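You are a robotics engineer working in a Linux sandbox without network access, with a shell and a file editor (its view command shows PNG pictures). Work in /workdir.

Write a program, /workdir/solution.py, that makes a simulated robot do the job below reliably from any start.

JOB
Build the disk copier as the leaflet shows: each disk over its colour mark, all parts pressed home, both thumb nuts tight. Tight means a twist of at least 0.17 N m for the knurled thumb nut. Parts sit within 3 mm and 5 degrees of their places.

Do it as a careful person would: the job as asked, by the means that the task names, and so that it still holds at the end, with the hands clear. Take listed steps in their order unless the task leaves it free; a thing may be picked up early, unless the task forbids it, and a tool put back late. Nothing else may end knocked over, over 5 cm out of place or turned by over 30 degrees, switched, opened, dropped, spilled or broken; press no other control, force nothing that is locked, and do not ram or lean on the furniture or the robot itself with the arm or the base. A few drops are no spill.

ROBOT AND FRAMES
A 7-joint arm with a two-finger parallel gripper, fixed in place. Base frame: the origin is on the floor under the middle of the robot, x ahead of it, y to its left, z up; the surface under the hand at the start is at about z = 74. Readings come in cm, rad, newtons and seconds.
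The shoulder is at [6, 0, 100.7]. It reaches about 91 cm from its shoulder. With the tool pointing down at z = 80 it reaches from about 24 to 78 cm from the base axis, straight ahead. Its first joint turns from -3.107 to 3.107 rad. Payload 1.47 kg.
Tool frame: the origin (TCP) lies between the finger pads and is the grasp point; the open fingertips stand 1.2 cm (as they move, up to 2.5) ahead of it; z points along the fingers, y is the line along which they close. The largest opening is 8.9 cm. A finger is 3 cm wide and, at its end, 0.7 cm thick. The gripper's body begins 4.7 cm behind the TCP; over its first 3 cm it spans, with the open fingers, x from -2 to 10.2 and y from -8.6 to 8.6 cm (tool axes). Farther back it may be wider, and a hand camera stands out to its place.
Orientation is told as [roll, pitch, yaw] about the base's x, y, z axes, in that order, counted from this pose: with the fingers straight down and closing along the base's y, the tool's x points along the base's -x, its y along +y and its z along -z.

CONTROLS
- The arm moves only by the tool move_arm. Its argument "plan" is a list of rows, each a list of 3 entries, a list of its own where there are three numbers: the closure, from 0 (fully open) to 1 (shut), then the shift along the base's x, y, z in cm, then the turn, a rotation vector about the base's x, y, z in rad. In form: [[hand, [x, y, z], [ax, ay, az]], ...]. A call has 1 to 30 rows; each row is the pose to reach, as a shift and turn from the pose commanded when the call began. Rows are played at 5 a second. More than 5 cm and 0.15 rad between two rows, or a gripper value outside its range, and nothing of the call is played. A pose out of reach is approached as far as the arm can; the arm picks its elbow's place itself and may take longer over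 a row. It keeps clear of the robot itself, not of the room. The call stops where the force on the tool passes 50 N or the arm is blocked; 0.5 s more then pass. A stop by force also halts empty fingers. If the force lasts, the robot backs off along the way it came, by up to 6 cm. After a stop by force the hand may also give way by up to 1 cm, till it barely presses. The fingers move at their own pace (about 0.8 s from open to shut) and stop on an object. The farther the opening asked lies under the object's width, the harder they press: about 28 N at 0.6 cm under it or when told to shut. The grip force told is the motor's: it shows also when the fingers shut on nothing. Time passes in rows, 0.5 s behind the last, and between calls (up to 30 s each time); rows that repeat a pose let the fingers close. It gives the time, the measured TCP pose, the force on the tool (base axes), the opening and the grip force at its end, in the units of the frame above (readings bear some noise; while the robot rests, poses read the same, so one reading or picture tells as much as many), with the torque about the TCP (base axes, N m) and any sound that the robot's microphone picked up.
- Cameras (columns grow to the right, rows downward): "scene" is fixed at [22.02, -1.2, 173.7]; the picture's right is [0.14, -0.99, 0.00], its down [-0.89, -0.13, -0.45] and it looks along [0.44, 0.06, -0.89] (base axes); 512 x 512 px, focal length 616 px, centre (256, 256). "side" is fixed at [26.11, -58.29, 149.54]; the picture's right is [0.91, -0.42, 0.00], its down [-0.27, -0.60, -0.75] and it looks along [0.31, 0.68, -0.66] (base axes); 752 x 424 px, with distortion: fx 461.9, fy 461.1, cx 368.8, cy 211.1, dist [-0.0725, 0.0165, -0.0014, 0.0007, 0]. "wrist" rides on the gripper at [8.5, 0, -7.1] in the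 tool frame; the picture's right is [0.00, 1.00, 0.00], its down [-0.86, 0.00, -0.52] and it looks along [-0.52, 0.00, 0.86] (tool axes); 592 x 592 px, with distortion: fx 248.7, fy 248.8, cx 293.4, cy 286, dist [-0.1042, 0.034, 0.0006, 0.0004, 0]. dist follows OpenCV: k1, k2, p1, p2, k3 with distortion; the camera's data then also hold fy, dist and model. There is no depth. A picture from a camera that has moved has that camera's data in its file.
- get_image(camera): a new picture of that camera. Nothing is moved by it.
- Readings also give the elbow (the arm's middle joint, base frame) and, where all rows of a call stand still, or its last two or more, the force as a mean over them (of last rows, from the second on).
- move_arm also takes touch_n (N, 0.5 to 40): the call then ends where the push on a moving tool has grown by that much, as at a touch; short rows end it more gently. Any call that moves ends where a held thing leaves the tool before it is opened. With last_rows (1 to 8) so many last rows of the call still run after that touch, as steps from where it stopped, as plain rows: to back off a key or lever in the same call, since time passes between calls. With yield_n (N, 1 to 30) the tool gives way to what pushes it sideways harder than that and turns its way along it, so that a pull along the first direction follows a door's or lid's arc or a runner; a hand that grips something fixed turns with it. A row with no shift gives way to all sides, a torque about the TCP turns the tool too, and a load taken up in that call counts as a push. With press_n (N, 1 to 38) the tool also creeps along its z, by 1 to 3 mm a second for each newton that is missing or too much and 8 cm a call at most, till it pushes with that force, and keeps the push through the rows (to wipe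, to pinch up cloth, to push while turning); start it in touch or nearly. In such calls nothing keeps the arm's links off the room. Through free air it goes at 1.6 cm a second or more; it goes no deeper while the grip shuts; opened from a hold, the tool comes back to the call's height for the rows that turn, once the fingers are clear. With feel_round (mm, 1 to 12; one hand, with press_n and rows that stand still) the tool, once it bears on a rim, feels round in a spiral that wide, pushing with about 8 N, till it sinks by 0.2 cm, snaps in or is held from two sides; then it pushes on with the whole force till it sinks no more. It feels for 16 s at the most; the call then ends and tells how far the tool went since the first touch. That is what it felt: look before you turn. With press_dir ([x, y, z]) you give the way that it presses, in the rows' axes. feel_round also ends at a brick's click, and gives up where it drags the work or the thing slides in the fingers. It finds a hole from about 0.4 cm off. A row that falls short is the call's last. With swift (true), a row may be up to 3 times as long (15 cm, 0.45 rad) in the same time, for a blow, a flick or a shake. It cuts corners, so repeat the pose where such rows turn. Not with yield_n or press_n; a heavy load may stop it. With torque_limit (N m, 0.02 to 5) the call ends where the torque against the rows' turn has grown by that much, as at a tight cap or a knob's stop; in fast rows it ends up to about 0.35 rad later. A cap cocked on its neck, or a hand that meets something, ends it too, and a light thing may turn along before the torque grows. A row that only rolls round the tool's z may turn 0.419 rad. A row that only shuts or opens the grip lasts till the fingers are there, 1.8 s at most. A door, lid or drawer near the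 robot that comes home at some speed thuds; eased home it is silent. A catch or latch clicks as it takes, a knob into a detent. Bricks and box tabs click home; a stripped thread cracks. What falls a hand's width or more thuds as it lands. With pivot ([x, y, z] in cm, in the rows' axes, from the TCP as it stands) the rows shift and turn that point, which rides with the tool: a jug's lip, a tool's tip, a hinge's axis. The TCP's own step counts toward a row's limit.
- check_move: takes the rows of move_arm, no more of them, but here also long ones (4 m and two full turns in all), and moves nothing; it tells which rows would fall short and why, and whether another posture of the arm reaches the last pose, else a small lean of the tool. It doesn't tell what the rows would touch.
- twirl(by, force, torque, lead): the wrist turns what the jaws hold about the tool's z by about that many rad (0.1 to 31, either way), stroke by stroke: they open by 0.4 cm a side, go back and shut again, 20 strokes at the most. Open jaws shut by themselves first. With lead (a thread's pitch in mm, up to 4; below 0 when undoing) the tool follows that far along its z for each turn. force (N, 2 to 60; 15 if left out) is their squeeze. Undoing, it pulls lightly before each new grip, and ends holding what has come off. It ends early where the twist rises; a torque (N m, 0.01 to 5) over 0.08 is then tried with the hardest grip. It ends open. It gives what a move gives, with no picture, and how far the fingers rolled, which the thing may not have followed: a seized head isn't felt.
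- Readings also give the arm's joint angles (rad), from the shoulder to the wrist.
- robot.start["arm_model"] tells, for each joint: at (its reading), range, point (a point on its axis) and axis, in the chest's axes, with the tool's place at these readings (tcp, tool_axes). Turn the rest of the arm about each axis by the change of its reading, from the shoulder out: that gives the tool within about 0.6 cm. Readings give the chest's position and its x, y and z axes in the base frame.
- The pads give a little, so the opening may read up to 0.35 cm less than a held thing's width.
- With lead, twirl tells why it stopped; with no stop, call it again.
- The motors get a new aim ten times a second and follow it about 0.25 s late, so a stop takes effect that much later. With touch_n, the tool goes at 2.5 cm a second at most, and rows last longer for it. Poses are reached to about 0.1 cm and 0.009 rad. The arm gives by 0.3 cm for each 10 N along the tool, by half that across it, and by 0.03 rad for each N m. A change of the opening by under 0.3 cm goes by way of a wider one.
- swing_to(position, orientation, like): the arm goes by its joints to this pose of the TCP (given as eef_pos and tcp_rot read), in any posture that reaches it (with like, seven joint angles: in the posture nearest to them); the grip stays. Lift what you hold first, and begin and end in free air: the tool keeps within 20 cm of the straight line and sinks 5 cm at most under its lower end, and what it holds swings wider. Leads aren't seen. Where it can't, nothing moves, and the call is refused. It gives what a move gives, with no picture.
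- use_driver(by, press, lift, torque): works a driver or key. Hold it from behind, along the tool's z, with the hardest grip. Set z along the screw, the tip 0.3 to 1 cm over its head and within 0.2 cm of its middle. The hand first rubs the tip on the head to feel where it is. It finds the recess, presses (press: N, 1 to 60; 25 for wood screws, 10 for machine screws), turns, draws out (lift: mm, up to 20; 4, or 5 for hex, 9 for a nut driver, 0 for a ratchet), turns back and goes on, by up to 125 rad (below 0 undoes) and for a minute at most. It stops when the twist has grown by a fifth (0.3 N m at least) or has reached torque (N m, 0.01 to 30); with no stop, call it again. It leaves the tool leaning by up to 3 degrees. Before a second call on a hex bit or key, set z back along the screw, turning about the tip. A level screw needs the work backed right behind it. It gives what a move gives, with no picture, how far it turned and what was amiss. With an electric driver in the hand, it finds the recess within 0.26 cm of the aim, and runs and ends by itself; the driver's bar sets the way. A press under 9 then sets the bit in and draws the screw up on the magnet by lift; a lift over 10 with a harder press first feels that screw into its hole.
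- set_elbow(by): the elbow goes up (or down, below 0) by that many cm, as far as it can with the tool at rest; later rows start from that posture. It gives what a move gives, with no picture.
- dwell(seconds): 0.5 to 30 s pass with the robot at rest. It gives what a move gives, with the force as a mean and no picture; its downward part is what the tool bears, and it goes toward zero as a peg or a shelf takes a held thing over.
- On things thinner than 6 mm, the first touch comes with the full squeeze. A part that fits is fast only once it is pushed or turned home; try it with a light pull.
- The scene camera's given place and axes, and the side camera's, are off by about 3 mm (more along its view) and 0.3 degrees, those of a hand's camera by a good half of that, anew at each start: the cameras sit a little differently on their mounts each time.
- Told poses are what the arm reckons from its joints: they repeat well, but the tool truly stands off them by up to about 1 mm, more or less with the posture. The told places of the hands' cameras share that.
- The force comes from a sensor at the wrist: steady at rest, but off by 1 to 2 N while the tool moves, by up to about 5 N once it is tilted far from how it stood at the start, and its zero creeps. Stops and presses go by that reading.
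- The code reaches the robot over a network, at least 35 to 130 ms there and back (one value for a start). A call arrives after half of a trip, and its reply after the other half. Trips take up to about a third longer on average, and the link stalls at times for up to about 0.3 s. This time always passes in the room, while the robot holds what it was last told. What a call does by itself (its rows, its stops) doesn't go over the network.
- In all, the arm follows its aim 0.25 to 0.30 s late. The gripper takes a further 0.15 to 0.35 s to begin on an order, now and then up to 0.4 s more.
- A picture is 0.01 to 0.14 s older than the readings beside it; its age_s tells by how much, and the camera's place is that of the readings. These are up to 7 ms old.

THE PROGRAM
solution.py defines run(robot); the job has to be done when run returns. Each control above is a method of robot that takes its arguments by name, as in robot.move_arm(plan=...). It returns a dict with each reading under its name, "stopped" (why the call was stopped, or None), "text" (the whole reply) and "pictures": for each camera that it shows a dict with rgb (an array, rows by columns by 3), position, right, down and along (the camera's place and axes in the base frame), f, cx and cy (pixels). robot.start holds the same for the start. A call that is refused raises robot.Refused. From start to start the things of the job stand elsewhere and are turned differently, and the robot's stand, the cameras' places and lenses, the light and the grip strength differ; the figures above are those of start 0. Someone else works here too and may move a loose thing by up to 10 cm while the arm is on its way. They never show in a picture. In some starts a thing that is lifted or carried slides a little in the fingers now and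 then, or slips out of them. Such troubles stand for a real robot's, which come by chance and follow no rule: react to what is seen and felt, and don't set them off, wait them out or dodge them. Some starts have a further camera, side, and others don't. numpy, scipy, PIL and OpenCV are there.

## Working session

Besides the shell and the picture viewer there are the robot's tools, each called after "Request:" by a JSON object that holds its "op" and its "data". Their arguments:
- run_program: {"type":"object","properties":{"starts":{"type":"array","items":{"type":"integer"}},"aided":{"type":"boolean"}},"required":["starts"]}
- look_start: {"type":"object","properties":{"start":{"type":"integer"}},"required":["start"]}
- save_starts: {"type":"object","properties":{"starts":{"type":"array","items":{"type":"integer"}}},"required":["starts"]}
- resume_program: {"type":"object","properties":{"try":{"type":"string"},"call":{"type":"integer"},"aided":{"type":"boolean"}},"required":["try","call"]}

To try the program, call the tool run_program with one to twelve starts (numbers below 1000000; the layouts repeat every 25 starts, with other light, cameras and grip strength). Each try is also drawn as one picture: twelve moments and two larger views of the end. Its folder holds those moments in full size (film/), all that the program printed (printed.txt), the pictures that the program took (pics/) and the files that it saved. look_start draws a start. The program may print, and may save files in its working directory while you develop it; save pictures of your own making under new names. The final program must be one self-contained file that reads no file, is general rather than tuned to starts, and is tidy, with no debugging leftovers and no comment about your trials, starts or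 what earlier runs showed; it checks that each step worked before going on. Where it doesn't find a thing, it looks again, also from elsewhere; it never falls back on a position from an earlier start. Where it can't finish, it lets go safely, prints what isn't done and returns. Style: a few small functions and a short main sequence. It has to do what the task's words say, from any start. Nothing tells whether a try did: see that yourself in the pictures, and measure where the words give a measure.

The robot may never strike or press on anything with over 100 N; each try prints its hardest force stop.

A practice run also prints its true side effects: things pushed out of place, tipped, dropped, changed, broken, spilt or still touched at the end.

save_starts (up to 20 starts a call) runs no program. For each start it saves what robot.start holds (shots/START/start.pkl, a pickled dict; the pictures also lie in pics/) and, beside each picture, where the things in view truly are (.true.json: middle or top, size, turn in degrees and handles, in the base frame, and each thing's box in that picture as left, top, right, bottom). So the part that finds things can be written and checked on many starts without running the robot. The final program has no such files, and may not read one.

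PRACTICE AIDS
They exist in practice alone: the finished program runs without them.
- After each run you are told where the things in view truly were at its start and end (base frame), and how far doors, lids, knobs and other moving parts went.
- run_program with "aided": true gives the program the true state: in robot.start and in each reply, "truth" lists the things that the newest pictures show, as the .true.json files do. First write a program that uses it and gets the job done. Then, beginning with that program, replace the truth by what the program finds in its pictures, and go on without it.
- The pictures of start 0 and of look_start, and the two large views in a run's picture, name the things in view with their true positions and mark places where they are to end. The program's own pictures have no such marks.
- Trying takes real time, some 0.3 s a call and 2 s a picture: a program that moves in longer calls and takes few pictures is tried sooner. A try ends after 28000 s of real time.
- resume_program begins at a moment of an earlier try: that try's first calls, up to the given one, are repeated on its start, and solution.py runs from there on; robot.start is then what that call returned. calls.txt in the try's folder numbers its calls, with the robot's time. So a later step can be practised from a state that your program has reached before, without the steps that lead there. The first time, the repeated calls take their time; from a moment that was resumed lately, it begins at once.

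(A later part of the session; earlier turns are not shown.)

View /workdir/v/a.png

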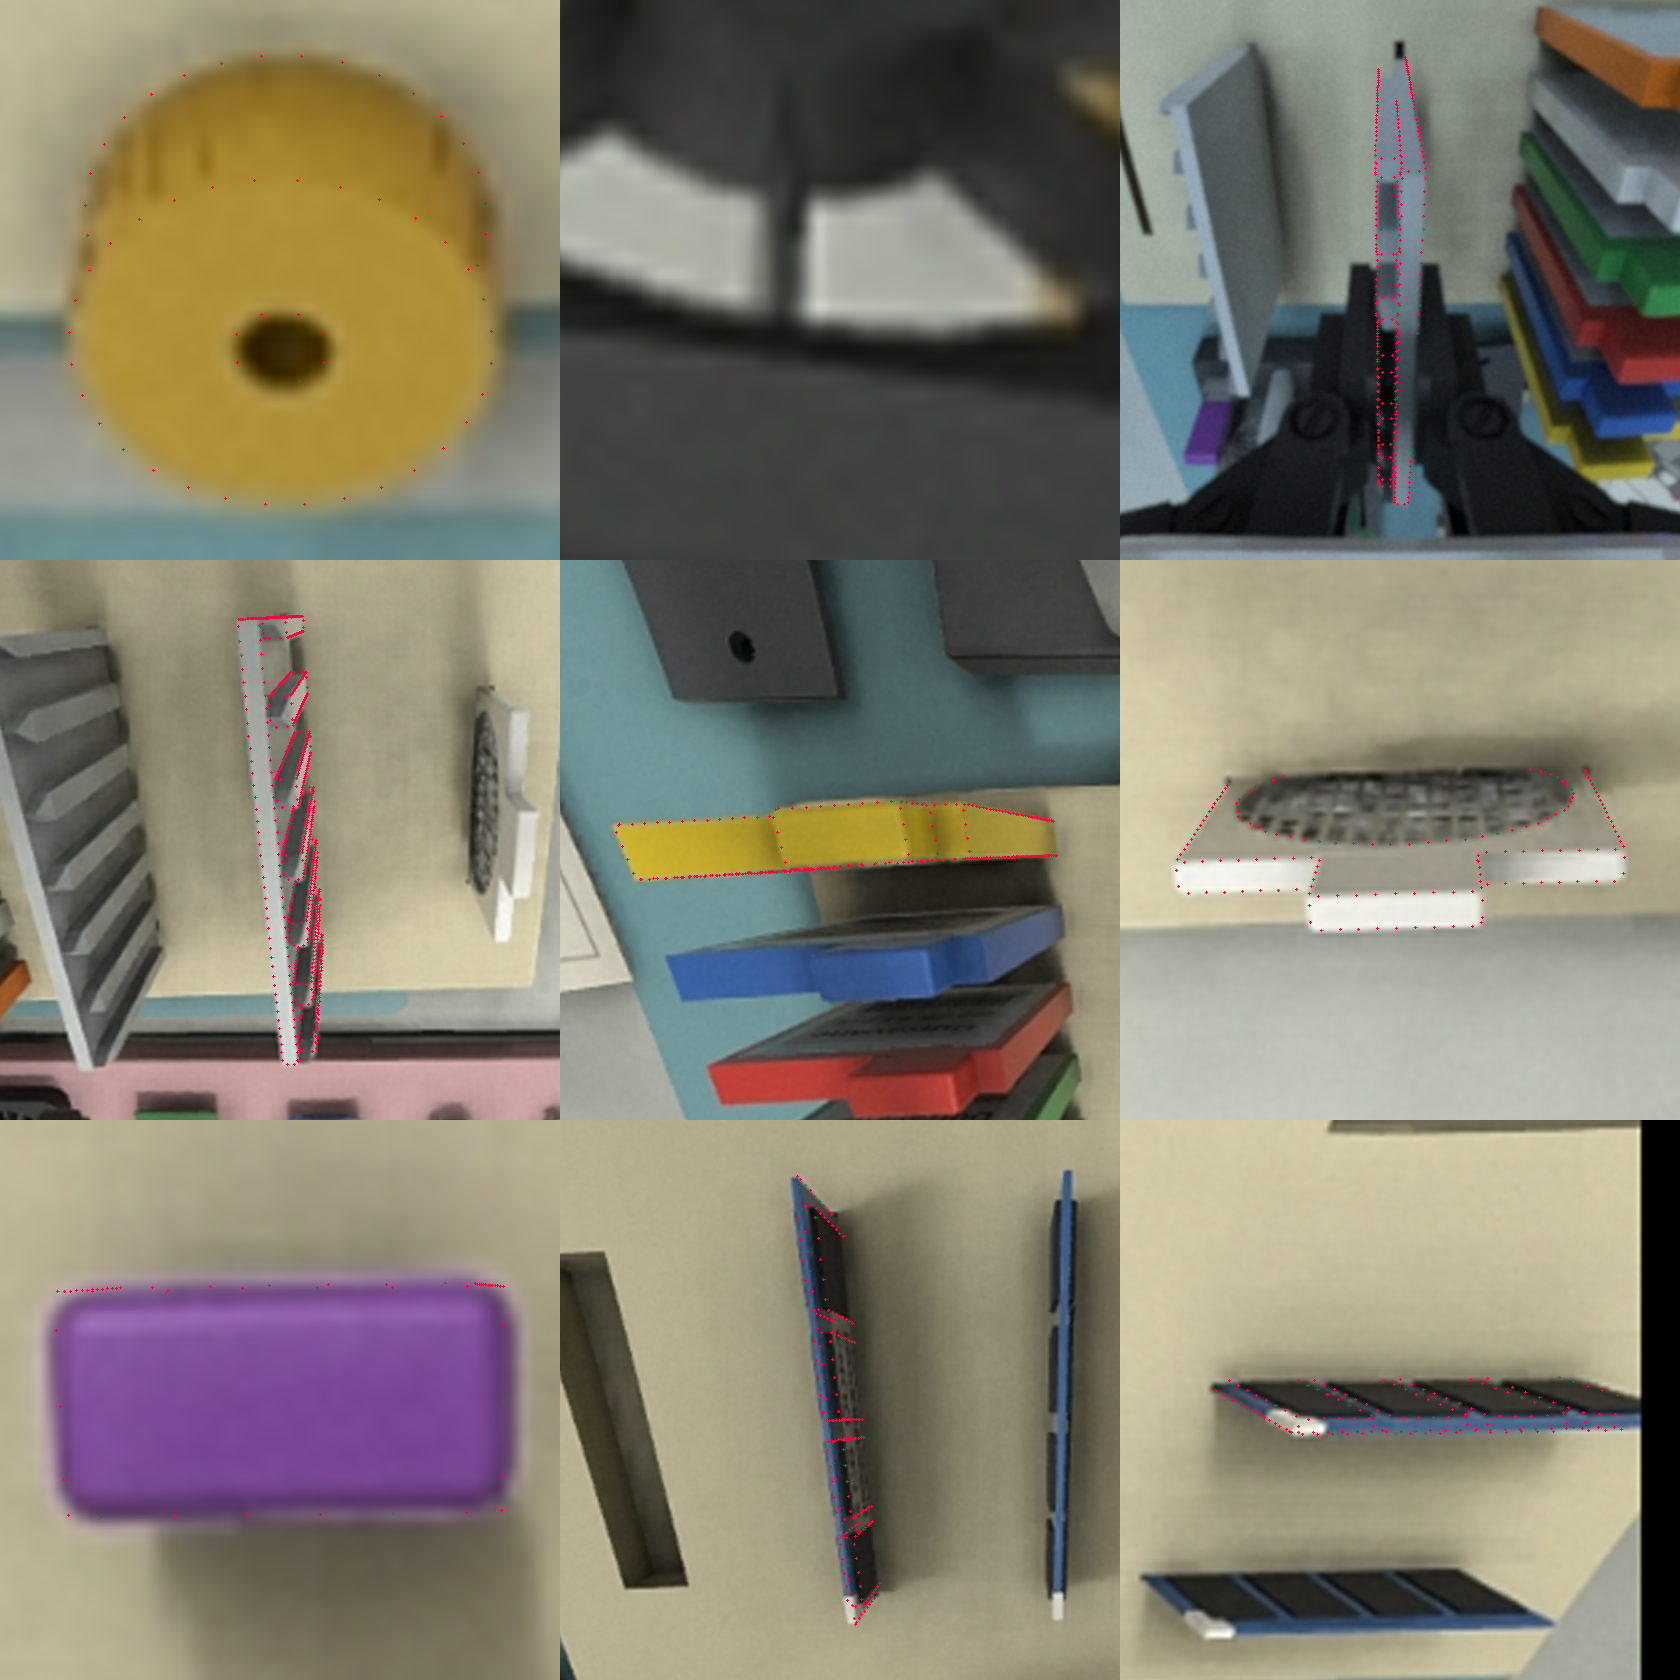

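```bash
cd /workdir && ls && cat build.sh
```

```text
__pycache__
b0.pkl
ba.py
build.sh
cal0.pkl
copier.py
dev.py
dm.py
dv.py
ex.py
fitb.py
j0.pkl
jf.py
m0.py
ov.py
pics
runs
shots
solution.py
src
start0
t1.py
t10.py
t11.py
t2.py
t3.py
t4.py
t5.py
t6.py
t7.py
t8.py
t9.py
tr.py
tw.py
v
#!/bin/sh
cd /workdir; cat src/[0-9]*.py > copier.py
```

```bash
cd /workdir && cat src/10_geometry.py src/20_parts.py
```

```text
"""Builds the disk copier: finds the parts, fits them in the leaflet's order, tightens the nuts.

Lengths are in cm, angles in rad. A pose is a 4 x 4 matrix; a part's frame has its origin in the
middle of its underside and the axes of the copier's base when the part is fitted.
"""
import itertools
from collections import namedtuple

import cv2
import numpy as np
from scipy import ndimage, optimize
from scipy.spatial.transform import Rotation

PI = np.pi
X, Y, Z = np.eye(3)
DOWN = np.diag([-1.0, 1.0, -1.0, 1.0])


class Trouble(Exception):
    """A step did not work."""


# ---------------------------------------------------------------- geometry

def shift(*offset):
    pose = np.eye(4)
    pose[:3, 3] = np.hstack(offset)
    return pose


def turn(vector):
    pose = np.eye(4)
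    pose[:3, :3] = Rotation.from_rotvec(vector).as_matrix()
    return pose


def flat(x, y, z, yaw):
    return shift(x, y, z) @ turn(yaw * Z)


def inverse(pose):
    return np.linalg.inv(pose)


def apply(pose, points):
    return np.asarray(points) @ pose[:3, :3].T + pose[:3, 3]


def unit(vectors):
    return vectors / (np.linalg.norm(vectors, axis=-1, keepdims=True) + 1e-12)


def rotation_between(a, b):
    return Rotation.from_matrix(b[..., :3, :3] @ np.swapaxes(a[..., :3, :3], -1, -2)).as_rotvec()


def nearly(a, b, distance, angle):
    return np.linalg.norm((a - b)[:3, 3]) < distance and np.linalg.norm(rotation_between(a, b)) < angle


def heading(vector):
    return np.arctan2(vector[..., 1], vector[..., 0])


def wrap(angle):
    return (angle + PI) % (2 * PI) - PI


class Boxes(namedtuple("Boxes", "poses halves")):
    """A solid made of boxes."""

    def at(self, pose):
        return Boxes(pose @ self.poses, self.halves)

    def corners(self):
        signs = np.array(list(itertools.product((-1, 1), repeat=3)))
        local = signs * self.halves[:, None]
        return (local @ self.poses[:, :3, :3].swapaxes(1, 2) + self.poses[:, None, :3, 3]).reshape(-1, 3)


def union(solids):
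    solids = list(solids)
    return Boxes(np.concatenate([s.poses for s in solids]), np.concatenate([s.halves for s in solids]))


def box(x, y, z):
    """The box that spans three ranges; a single number stands for the range from minus it to it."""
    spans = np.array([(-r, r) if np.isscalar(r) else sorted(r) for r in (x, y, z)], float)
    return Boxes(shift(spans.mean(1))[None], np.diff(spans).T / 2)


def cylinder(radius, z, x=0.0, y=0.0):
    slat = box(radius * np.cos(PI / 8), radius * np.sin(PI / 8), z)
    return union(slat.at(flat(x, y, 0, k * PI / 4)) for k in range(4))


def gap(poses, halves, others, reach=1.5):
    """For each of n placings of a solid, given as (n, m, 4, 4) poses, its distance from others."""
    offset = poses[:, :, None, :3, 3] - others.poses[:, :3, 3]
    local = np.einsum("nmoi,oij->nmoj", offset, others.poses[:, :3, :3])
    outside = np.linalg.norm(np.maximum(abs(local) - others.halves, 0), axis=-1)
    n, m, o = np.nonzero(outside < np.linalg.norm(halves, axis=1)[:, None] + reach)
    a, b = poses[n, m, :3, :3].swapaxes(1, 2), others.poses[o, :3, :3].swapaxes(1, 2)
    axes = np.concatenate([a, b, unit(np.cross(a[:, :, None], b[:, None]).reshape(-1, 9, 3))], axis=1)
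    apart = (abs(axes @ offset[n, m, o, :, None]) - abs(axes @ a.swapaxes(1, 2)) @ halves[m, :, None]
             - abs(axes @ b.swapaxes(1, 2)) @ others.halves[o, :, None])
    result = np.full(len(poses), reach)
    np.minimum.at(result, n, apart[..., 0].max(axis=1, initial=-99))
    return result


def ray_hits(origins, steps, solids, shrink=0.0):
    """The share of each step at which it enters the first of the solids; inf where it meets none."""
    axes = solids.poses[:, :3, :3]
    start = np.einsum("...oi,oij->...oj", np.asarray(origins)[..., None, :] - solids.poses[:, :3, 3], axes)
    step = np.einsum("...i,oij->...oj", steps, axes) + 1e-12
    halves = np.maximum(solids.halves - shrink, 0)
    near, far = (-np.sign(step) * halves - start) / step, (np.sign(step) * halves - start) / step
    enter, leave = near.max(-1), far.min(-1)
    return np.where((enter < leave) & (enter > 0), enter, np.inf).min(-1)


def outline(solid):
    """The edges of a solid's boxes, as pairs of points."""
    pairs = [(i, i | bit) for i in range(8) for bit in (1, 2, 4) if not i & bit]
    edges = solid.corners().reshape(-1, 8, 3)[:, pairs].reshape(-1, 2, 3)
    edges = np.unique(edges.round(4), axis=0)
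    return edges[np.linalg.norm(edges[:, 1] - edges[:, 0], axis=1) > 1e-3]


def ring(radius, x, y, z, count=12):
    angles = np.linspace(0, 2 * PI, count + 1)
    radius = radius / np.cos(PI / count)
    points = np.c_[x + radius * np.cos(angles), y + radius * np.sin(angles), np.full(count + 1, z)]
    return np.stack([points[:-1], points[1:]], axis=1)


# ---------------------------------------------------------------- the kit

# solid: what it fills; edges: what shows of it; grips: boxes with the axis to pinch them along;
# alike: the turns that leave it the same; colour: how it is told from its surroundings.
Shape = namedtuple("Shape", "solid edges grips alike colour", defaults=((), (np.eye(4),), None))
HALF_TURNS = [turn(k * PI * Z) for k in range(2)]
DISK_COLOURS = ("red", "orange", "yellow", "green", "blue", "white")
DISK_X = -5.05 + 1.7 * np.arange(6)
POST_X, POST_TOP, STUD_TOP = 12.0, 14.6, 15.9
BOARD, SLAB = 2.4, 1.8
WIDEST = 8.9

# Where each part ends on the base: x, y, z of its underside, yaw, and the z at which it enters.
SEATS = {
    "power module": (9.8, -2.8, 2.45, 0, 2.95), "heat sink": (9.8, 2.8, 2.45, 0, 2.95),
    "outer memory": (7.5, 0, 2.5, 0, 3.1), "inner memory": (5.6, 0, 2.5, 0, 3.1),
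    "fan": (-7.6, 0, 2.4, 0, 3.55),
    "boot stick": (-11.6, -3.5, 2.4, 0, 3.2), "dust filter": (-10.0, 0, 2.4, 0, 3.65),
    "back wall": (-0.8, 3.76, 1.4, 0, 2.4), "front wall": (-0.8, -3.76, 1.4, PI, 2.4),
    **{f"{c} disk": (x, 0, 2.7, 0, 10.2) for c, x in zip(DISK_COLOURS, DISK_X)},
    "top bar": (0, 0, POST_TOP, 0, STUD_TOP),
    "left nut": (-POST_X, 0, POST_TOP + 0.6, 0, STUD_TOP), "right nut": (POST_X, 0, POST_TOP + 0.6, 0, STUD_TOP),
}


def edges_of(*solids):
    return np.concatenate([outline(s) for s in solids])


def patch(x, y, z, half_x, half_y):
    return box((x - half_x, x + half_x), (y - half_y, y + half_y), (z, z))


def base_shape():
    rims = [(9.8, 2.8, 2.95, 1.5, 1.5), (9.8, -2.8, 2.95, 1.4, 1.8), (7.5, 0, 3.07, 0.39, 3.7),
            (5.6, 0, 3.07, 0.39, 3.7), (-7.6, 0, 3.52, 1.0, 3.32), (-10.0, 0, 3.64, 0.48, 3.45),
            (-11.57, -3.47, 3.17, 0.47, 0.9)]
    marks = [patch(x, -4.68, BOARD, 0.52, 0.38) for x in DISK_X]
    tongues = [patch(x, -0.71, 2.92, 0.13, 1.53) for x in DISK_X]
    slots = [patch(-0.79, y, BOARD, 5.22, 0.21) for y in (-3.77, 3.77)]
    body = box(12.95, 4.96, (0, BOARD - 0.05))
    sockets = [box((x - a, x + a), (y - b, y + b), (0, z)) for x, y, z, a, b in rims]
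    posts = [cylinder(r, (0, z), x) for x in (-POST_X, POST_X) for r, z in ((0.63, POST_TOP), (0.27, STUD_TOP))]
    rings = [ring(r, x, 0, z) for x in (-POST_X, POST_X) for r, z in ((0.6, POST_TOP), (0.15, STUD_TOP))]
    edges = edges_of(body, *marks, *tongues, *slots, *(patch(*rim) for rim in rims))
    return Shape(union([body, *sockets, *posts]), np.concatenate([edges, *rings]))


def tabbed_shape(thick, wide, high, tab, top, colour, prints=()):
    """A plate with a tab on its upper edge."""
    body, lug = box(thick / 2, wide / 2, (0, high)), box(thick / 2, tab, (high, top))
    path = [(-wide / 2, 0), (-wide / 2, high), (tab[0], high), (tab[0], top), (tab[1], top), (tab[1], high),
            (wide / 2, high), (wide / 2, 0)]
    a, b = (np.c_[np.full(8, side * thick / 2), path] for side in (-1, 1))
    edges = [np.stack(pair, axis=1) for pair in ((a, b), (a, np.roll(a, 1, 0)), (b, np.roll(b, 1, 0)))]
    both = union([body, lug])
    return Shape(both, np.concatenate(edges + [outline(p) for p in prints]),
                 [(both, 0), (body, 1), (lug, 1)], colour=colour)


def disk_shape(colour):
    faces = [box((x, x), 3.15, (0, 9.2)) for x in (-0.48, 0.48)]
    return tabbed_shape(0.96, 7.0, 10.0, (-2.9, -0.6), 11.5, colour, faces + [box((0.48, 0.48), 2.6, (2.3, 8.4))])


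def block_shape(x, y, z, colour, alike, prints=()):
    body = box(x / 2, y / 2, (0, z))
    grips = [(body, axis) for axis, size in enumerate((x, y, z)) if size < WIDEST - 1]
    return Shape(body, np.concatenate([outline(body), *prints]), grips, alike, colour)


def sink_shape():
    quarters = [turn(k * PI / 2 * Z) for k in range(4)]
    slits = union(box((1.2, 1.2), (y - 0.08, y + 0.08), (0.4, 2.0)) for y in (-0.78, -0.26, 0.26, 0.78))
    return block_shape(2.4, 2.4, 2.0, "gold", quarters, [outline(slits.at(q)) for q in quarters])


def memory_shape():
    card = box(0.06, 3.4, (0, 3.0))
    chips = [box(0.15, (y - 0.7, y + 0.7), (0.9, 2.6)) for y in (-2.5, -0.83, 0.83, 2.5)]
    body = box(0.15, 3.4, (0, 3.0))
    return Shape(union([card, *chips]), edges_of(card, *chips), [(body, 0), (card, 1)], colour="blue")


def wall_shape():
    plate = box(5.2, 0.2, (0, 8.8))
    ribs = [box((max(x - 0.3, -5.2), min(x + 0.3, 5.2)), (-0.6, -0.2), (1.2, 8.2)) for x in np.arange(-3, 4) * 1.7]
    return Shape(union([plate, *ribs]), outline(plate), [(box(5.2, (-0.6, 0.2), (0, 8.8)), 1)], colour="grey")


def nut_shape():
    rings = [ring(r, 0, 0, z, n) for z in (0, 1.0) for r, n in ((1.25, 16), (0.26, 6))]
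    return Shape(cylinder(1.25, (0, 1.0)), np.concatenate(rings), [(box(1.25, 1.25, (0, 1.0)), 1)], colour="gold")


def slab_shape(*prints):
    body = box(7.3, 13.4, (0, SLAB))
    return Shape(body, edges_of(body, *prints))


SHAPES = {
    "base": base_shape(),
    "rack": slab_shape(),
    "tray": slab_shape(patch(-4.4, 7.0, SLAB, 0.8, 3.05)),
    "power module": block_shape(2.2, 3.0, 1.8, "black", HALF_TURNS, [ring(0.42, 0, y, 1.8, 8) for y in (-0.7, 0.7)]),
    "heat sink": sink_shape(),
    "outer memory": memory_shape(), "inner memory": memory_shape(),
    "fan": block_shape(1.5, 6.0, 6.0, "black", HALF_TURNS),
    "boot stick": block_shape(0.8, 1.7, 4.5, "purple", [np.eye(4)]),
    "dust filter": tabbed_shape(0.5, 6.2, 6.2, (-1.1, 1.1), 7.8, "white"),
    "back wall": wall_shape(), "front wall": wall_shape(),
    **{f"{c} disk": disk_shape(c) for c in DISK_COLOURS},
    "top bar": block_shape(26.2, 4.8, 0.6, "dark", HALF_TURNS, [ring(0.35, x, 0, 0.6, 8) for x in (-POST_X, POST_X)]),
    "left nut": nut_shape(), "right nut": nut_shape(),
}

# The slots of the rack and the tray, in their frames.
DISK_SLOTS = [flat(x, 9.0, 0.4, 0) for x in 2.4 * (np.arange(6) - 2.5)]
SLOTS = {
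    "back wall": ("rack", flat(0, 0.4, 0.4, 0)), "front wall": ("rack", flat(0, -5.1, 0.4, 0)),
    "dust filter": ("rack", flat(0, -11.0, 0.4, PI / 2)), "boot stick": ("tray", flat(-4.9, -9.4, 1.0, 0)),
    "inner memory": ("tray", flat(0.5, 7.1, 0.8, 0)), "outer memory": ("tray", flat(4.5, 7.1, 0.8, 0)),
}


def fingertip(opening):
    """How far the fingertips stand ahead of the TCP."""
    return np.sqrt(5.14 ** 2 - (opening / 2 - 1) ** 2) - 2.59


def hand_solid(inner, outer=None):
    """The gripper and its camera in the tool frame, for all openings from inner to outer."""
    outer = inner if outer is None else outer
    tip, a, b = max(fingertip(inner), fingertip(outer)), inner / 2, outer / 2
    finger = union([box(1.5, (a, b + 0.7), (tip - 4.7, tip)), box(0.85, (a, b + 1.3), (tip - 4.7, tip - 0.95)),
                    box(1.4, (a, b + 1.7), (-5, tip - 3.9)), box(1.4, (a, b + 3.3), (-6, tip - 5.0)),
                    box(1.4, (a, 5.1 + 0.41 * outer), (-9, tip - 6.0))])
    body = [box((-2.1, 3.0), 5.2, (-7.7, -4.7)), box((-2.6, 3.2), 5.2, (-10, -7.7)), box((-3.1, 3.5), 5.0, (-12.5, -10)),
            box(3.75, 4.7, (-29, -12.5)), box((7.0, 10.8), 1.5, (-10.4, -6.4)), box((3, 8), 0.6, (-12.8, -9))]
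    return union([finger, finger.at(turn(PI * Z)), *body])
```

```bash
cd /workdir && cat src/30_vision.py src/40_arm.py
```

```text
# ---------------------------------------------------------------- pictures

GAMMA = 2.2


class View:
    """A picture with its camera; hand is the solid that hides part of it."""

    def __init__(self, picture, hand=None):
        u, _, vt = np.linalg.svd(np.array([picture[k] for k in ("right", "down", "along")]).T)
        self.told = shift(picture["position"])
        self.told[:3, :3] = u @ vt
        self.pose, self.hand = self.told, hand
        self.focal = np.array([picture["f"], picture.get("fy", picture["f"])])
        self.centre = np.array([picture["cx"], picture["cy"]]) - 0.5
        self.dist = picture.get("dist", np.zeros(5))
        self.rgb = np.asarray(picture["rgb"], np.float32)
        self.light = (self.rgb / 255) ** GAMMA
        self.eye = self.pose[:3, 3]

    def correct(self, mount):
        self.pose = self.told @ mount
        self.eye = self.pose[:3, 3]
        return self

    def project(self, points):
        local = (points - self.eye) @ self.pose[:3, :3]
        depth = np.maximum(local[..., 2], 1e-3)
        x, y = local[..., 0] / depth, local[..., 1] / depth
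        k1, k2, p1, p2, k3 = self.dist
        r = x * x + y * y
        bend = 1 + r * (k1 + r * (k2 + r * k3))
        bent = [x * bend + 2 * p1 * x * y + p2 * (r + 2 * x * x), y * bend + p1 * (r + 2 * y * y) + 2 * p2 * x * y]
        return np.clip(np.stack(bent, -1) * self.focal + self.centre, -1e4, 1e4)

    def frames(self, points, border=3):
        pixels = self.project(points)
        return ((pixels > border) & (pixels < np.array(self.rgb.shape[1::-1]) - 1 - border)).all(-1)

    def shows(self, points, solids):
        solids = solids if self.hand is None else union([solids, self.hand])
        seen = self.frames(points)
        seen[seen] = ray_hits(self.eye, points[seen] - self.eye, solids, 0.01) > 0.999
        return seen


def sample(image, pixels):
    grid = pixels.reshape(len(pixels), -1, 2).astype(np.float32)
    values = cv2.remap(image, grid, None, cv2.INTER_LINEAR, borderMode=cv2.BORDER_REPLICATE)
    return values.reshape(pixels.shape[:-1] + image.shape[2:])


def edge_points(edges, spacing):
    """Points along the edges, and the edges' directions there."""
    along = edges[:, 1] - edges[:, 0]
    counts = np.maximum(1, np.round(np.linalg.norm(along, axis=1) / spacing)).astype(int)
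    which = np.repeat(np.arange(len(edges)), counts)
    share = np.concatenate([(np.arange(c) + 0.5) / c for c in counts])
    return edges[which, 0] + along[which] * share[:, None], unit(along[which])


STEP = 0.5      # px between the samples of an edge profile


def edge_profiles(view, points, tangents, width):
    """How strong an edge the picture has beside each point, from 0 to 1, and the way across it."""
    pixels = view.project(points)
    along = unit(view.project(points + 0.01 * tangents) - pixels)
    across = along[:, ::-1] * (1, -1)
    offsets = np.arange(-width - 1, width + 2) * STEP
    line = pixels[:, None] + offsets[:, None] * across[:, None]
    light = sum(sample(view.light, line + k * along[:, None]) for k in (-1, 0, 1)) / 3
    level = ndimage.maximum_filter1d(light.mean(-1), 13, axis=1)[:, 1:-1] + 1e-4
    steps = np.linalg.norm(light[:, 2:] - light[:, :-2], axis=-1)
    return steps / (1.1 * level + 0.35 * level ** (1 - 1 / GAMMA)), across


Match = namedtuple("Match", "pose share count")      # share: of its edge points, how many were found


def twist(centre, amounts):
    """The motion by a shift and a turn about a centre."""
    return shift(centre + amounts[:3]) @ turn(amounts[3:]) @ shift(-centre)


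def loose(xy, yaw, z=0.02, lean=0.001):
    """How far off a standing thing's pose may be: one row for each way that it can move."""
    return np.diag([xy, xy, z, lean, lean, yaw])


def observe(views, points, tangents, solids, motions, scale):
    """Edge profiles at the points that show, and the px by which each of the motions carries them."""
    shown = [(view, view.shows(points, solids)) for view in views]
    shown = [(view, seen) for view, seen in shown if seen.any()]
    if not shown:
        return np.zeros((0, 25)), np.zeros((0, len(motions)))
    slides = [np.stack([view.project(points[seen] + 1e-3 * m[seen]) - view.project(points[seen]) for m in motions], 1)
              * 1e3 for view, seen in shown]
    spread = scale * np.percentile(np.linalg.norm(np.concatenate(slides), axis=(1, 2)), 80)
    width = int(np.clip(2 * spread / STEP, 12, 120))
    found = [edge_profiles(view, points[seen], tangents[seen], width) for view, seen in shown]
    return (np.concatenate([strength for strength, _ in found]),
            np.concatenate([np.einsum("nki,ni->nk", s, across) for s, (_, across) in zip(slides, found)]))


def best_amounts(profiles, slopes, prior, scale):
    """A narrowing random search for the amounts of motion that bring most points on to edges."""
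    random = np.random.default_rng(0)
    keep = random.permutation(len(profiles))[:900]
    support, slopes = profiles[keep] / (profiles[keep] + 0.15), slopes[keep] / STEP
    rows, middle = np.arange(len(support))[:, None], support.shape[1] // 2
    tries = np.zeros((1, len(prior)))
    for count, size in ((1500, 1.0), (500, 0.35), (300, 0.12), (200, 0.05)):
        blur = np.clip(0.2 * size * scale * np.median(np.linalg.norm(slopes, axis=1)), 0.6, 4)
        sharp = ndimage.gaussian_filter1d(support, blur, axis=1) - ndimage.gaussian_filter1d(support, 7, axis=1)
        sharp[:, [0, -1]] = 0
        fresh = tries[np.arange(count) % len(tries)] + size * scale * random.normal(size=(count, len(prior)))
        tries = np.concatenate([tries, fresh])
        places = np.clip(np.rint(slopes @ tries.T).astype(int) + middle, 0, 2 * middle)
        scores = sharp[rows, places].mean(0) * np.exp(-0.02 * ((tries + prior) ** 2).sum(1))
        tries = tries[np.argsort(-scores)[:12]]
    return tries[0]


def nearest_edges(profiles):
    """For each profile, how many px off its nearest clear edge lies, and how clear it is."""
    offsets = (np.arange(profiles.shape[1]) - profiles.shape[1] // 2) * STEP
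    peaks = np.where(profiles >= ndimage.maximum_filter1d(profiles, 3, axis=1), profiles / (profiles + 0.15), 0)
    at = np.clip((peaks * np.exp(-offsets ** 2 / 4.5)).argmax(1), 1, len(offsets) - 2)
    rows = np.arange(len(profiles))
    a, b, c = (profiles[rows, at + k] for k in (-1, 0, 1))
    fine = np.clip((a - c) / (2 * (a - 2 * b + c) - 1e-9), -1, 1)
    return offsets[at] + fine * STEP, np.clip((b - 0.03) / 0.07, 0, 1)


def polish(offsets, weights, slopes, prior):
    """Robust least squares for the amounts of motion that close the offsets."""
    amounts = np.zeros(len(prior))
    for _ in range(8):
        w = weights / (1 + ((offsets - slopes @ amounts) / 0.6) ** 2)
        amounts = np.linalg.solve(slopes.T @ (w[:, None] * slopes) + 4 * np.eye(len(prior)),
                                  slopes.T @ (w * offsets) - 4 * prior)
    return amounts


def fit(shape, pose, views, others, doubt, centre=None, searches=(1.0, 0.3)):
    """Moves a shape, within the doubt about its pose, till its edges lie on those of the views."""
    length = np.linalg.norm(shape.edges[:, 1] - shape.edges[:, 0], axis=1).sum()
    points, tangents = edge_points(shape.edges, np.clip(length / 500, 0.2, 0.6))
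    centre = apply(pose, middle_of(shape)) if centre is None else centre
    total, now = np.zeros(len(doubt)), pose
    for scale in (*searches, 0, 0):
        world = apply(now, points)
        motions = [way[:3] + np.cross(way[3:], world - centre) for way in doubt]
        profiles, slopes = observe(views, world, tangents @ now[:3, :3].T, union([others, shape.solid.at(now)]),
                                   motions, scale)
        if len(profiles) < 12:
            return Match(pose, 0.0, 0)
        if scale:
            total += best_amounts(profiles, slopes, total, scale)
        else:
            offsets, weights = nearest_edges(profiles)
            amounts = polish(offsets, weights, slopes, total)
            total += amounts
        now = twist(centre, total @ doubt) @ pose
    return Match(now, float((weights * np.exp(-(offsets - slopes @ amounts) ** 2 / 1.0)).mean()), len(weights))


def middle_of(shape):
    corners = shape.solid.corners()
    return (corners.min(0) + corners.max(0)) / 2


# ---------------------------------------------------------------- the arm

def frame(origin, axes):
    pose = shift(origin)
    u, _, vt = np.linalg.svd(np.transpose(axes))
    pose[:3, :3] = u @ vt
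    return pose


class Linkage:
    """The arm's kinematics, for many postures at once."""

    def __init__(self, start):
        model, chest = start["arm_model"], frame(start["chest position"], start["chest axes"])
        self.zero, self.limits = np.array(model["at"]), np.array(model["range"])
        self.points, self.axes = apply(chest, model["point"]), unit(np.array(model["axis"]) @ chest[:3, :3].T)
        self.tool = chest @ frame(model["tcp"], model["tool_axes"])
        pitch = self.axes[5]
        fore, wrist = (frame(self.points[5], [np.cross(pitch, along), pitch, along]) for along in self.axes[[4, 6]])
        self.links = union([box(5, 8, (-18, 5)).at(fore), box(8, 12, (-40, -14)).at(fore),
                            box((-12.2, 4.5), 5, (-6, 8)).at(wrist)])
        self.carriers = [4, 4, 5]

    def motions(self, joints):
        """How each link has moved since the start."""
        turns = Rotation.from_rotvec(((joints - self.zero)[..., None] * self.axes).reshape(-1, 3))
        steps = np.tile(np.eye(4), (len(joints), 7, 1, 1))
        steps[..., :3, :3] = turns.as_matrix().reshape(-1, 7, 3, 3)
        steps[..., :3, 3] = self.points - np.einsum("njab,jb->nja", steps[..., :3, :3], self.points)
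        for j in range(1, 7):
            steps[:, j] = steps[:, j - 1] @ steps[:, j]
        return steps

    def tools(self, joints):
        return self.motions(joints)[:, -1] @ self.tool

    def link_poses(self, joints):
        return self.motions(joints)[:, self.carriers] @ self.links.poses

    def solve(self, poses):
        """Postures with the elbow up for the tool's poses, and their margin to the limits (below 0: none)."""
        joints = np.tile([0, 0.5, 0, 1.4, 0, 1.2, 0.0], (len(poses), 1))
        joints[:, 0] = heading(poses[:, :3, 3] - 25 * poses[:, :3, 2] - self.points[0])
        joints[:, 6] = joints[:, 0] - heading(poses[:, :3, 0])
        for _ in range(10):
            motions = self.motions(joints)
            tools = motions[:, -1] @ self.tool
            axes = np.einsum("njab,jb->nja", motions[..., :3, :3], self.axes)
            points = np.einsum("njab,jb->nja", motions[..., :3, :3], self.points) + motions[..., :3, 3]
            slopes = np.concatenate([np.cross(axes, tools[:, None, :3, 3] - points) / 30, axes], axis=2)
            slopes[:, 2] = 0
            error = np.c_[(poses - tools)[:, :3, 3] / 30, rotation_between(tools, poses)]
            step = slopes @ np.linalg.solve(slopes.swapaxes(1, 2) @ slopes + 1e-3 * np.eye(6), error[..., None])
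            joints += np.clip(step[..., 0], -0.5, 0.5)
            joints[:, 3] = np.maximum(joints[:, 3], 0.55)
        joints[:, 6] = wrap(joints[:, 6])
        margins = np.c_[joints - self.limits[:, 0], self.limits[:, 1] - joints,
                        joints[:, 3] - 0.62, joints[:, 5] - 0.15, 1.9 - abs(joints[:, 4])]
        return joints, np.where(np.linalg.norm(error, axis=1) < 0.003, margins.min(1), -1)


def line(start, end, step=4.5):
    """The poses on the straight way from one pose to another."""
    offset, swing = (end - start)[:3, 3], rotation_between(start, end)
    count = int(max(np.linalg.norm(offset) / step, np.linalg.norm(swing) / 0.14)) + 1
    return np.array([twist(start[:3, 3], np.r_[offset, swing] * k / count) @ start for k in range(1, count + 1)])


class Arm:
    """The robot's controls, in terms of tool poses."""

    def __init__(self, robot):
        self.robot, self.linkage = robot, Linkage(robot.start)
        self.closure, self.mount = 0.0, np.eye(4)
        self.read(robot.start)
        self.aim = self.pose

    def read(self, reply):
        self.reply, self.joints, self.opening = reply, np.array(reply["joint angles"]), reply["opening"]
        self.pose = shift(reply["eef_pos"]) @ turn(Rotation.from_euler("xyz", reply["tcp_rot"]).as_rotvec()) @ DOWN
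        self.force = np.array(reply.get("mean force", reply["contact_force"]))
        return reply["stopped"]

    def follow(self, poses, **options):
        """Goes through the poses; tells why it stopped, if it did."""
        for first in range(0, len(poses), 20):
            rows = poses[first:first + 20]
            plan = [[self.closure, (row - self.aim)[:3, 3].tolist(), rotation_between(self.aim, row).tolist()]
                    for row in rows]
            stopped = self.read(self.robot.move_arm(plan=plan, **options))
            if stopped:
                way = unit((rows[-1] - self.aim)[:3, 3])
                reached = shift(way * (way @ (self.pose - self.aim)[:3, 3])) @ self.aim
                self.aim = reached if nearly(reached, self.pose, 0.25, 0.02) else self.pose
                return stopped
            self.aim = rows[-1]
        return None

    def move(self, pose, step=4.5, **options):
        return self.follow(line(self.aim, pose, step), **options)

    def rise(self, height, step=4.5, **options):
        return self.move(shift(0, 0, height) @ self.aim, step, **options)

    def open(self, width):
        self.closure = float(np.clip(1 - width / WIDEST, 0, 1))
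        self.follow([self.aim])

    def settle(self, joints):
        """Takes up the planned posture where the arm has strayed from it."""
        if abs(joints - self.joints).max() > 0.12 or not nearly(self.aim, self.pose, 0.13, 0.012):
            angles = Rotation.from_matrix((self.aim @ DOWN)[:3, :3]).as_euler("xyz")
            self.read(self.robot.swing_to(position=self.aim[:3, 3].tolist(), orientation=angles.tolist(),
                                          like=joints.tolist()))

    def look(self):
        """A picture of the hand's camera."""
        hand = hand_solid(self.opening)
        picture = self.robot.get_image(camera="wrist")["pictures"]["wrist"]
        return View(picture, Boxes(hand.poses[:-2], hand.halves[:-2]).at(self.pose)).correct(self.mount)
```

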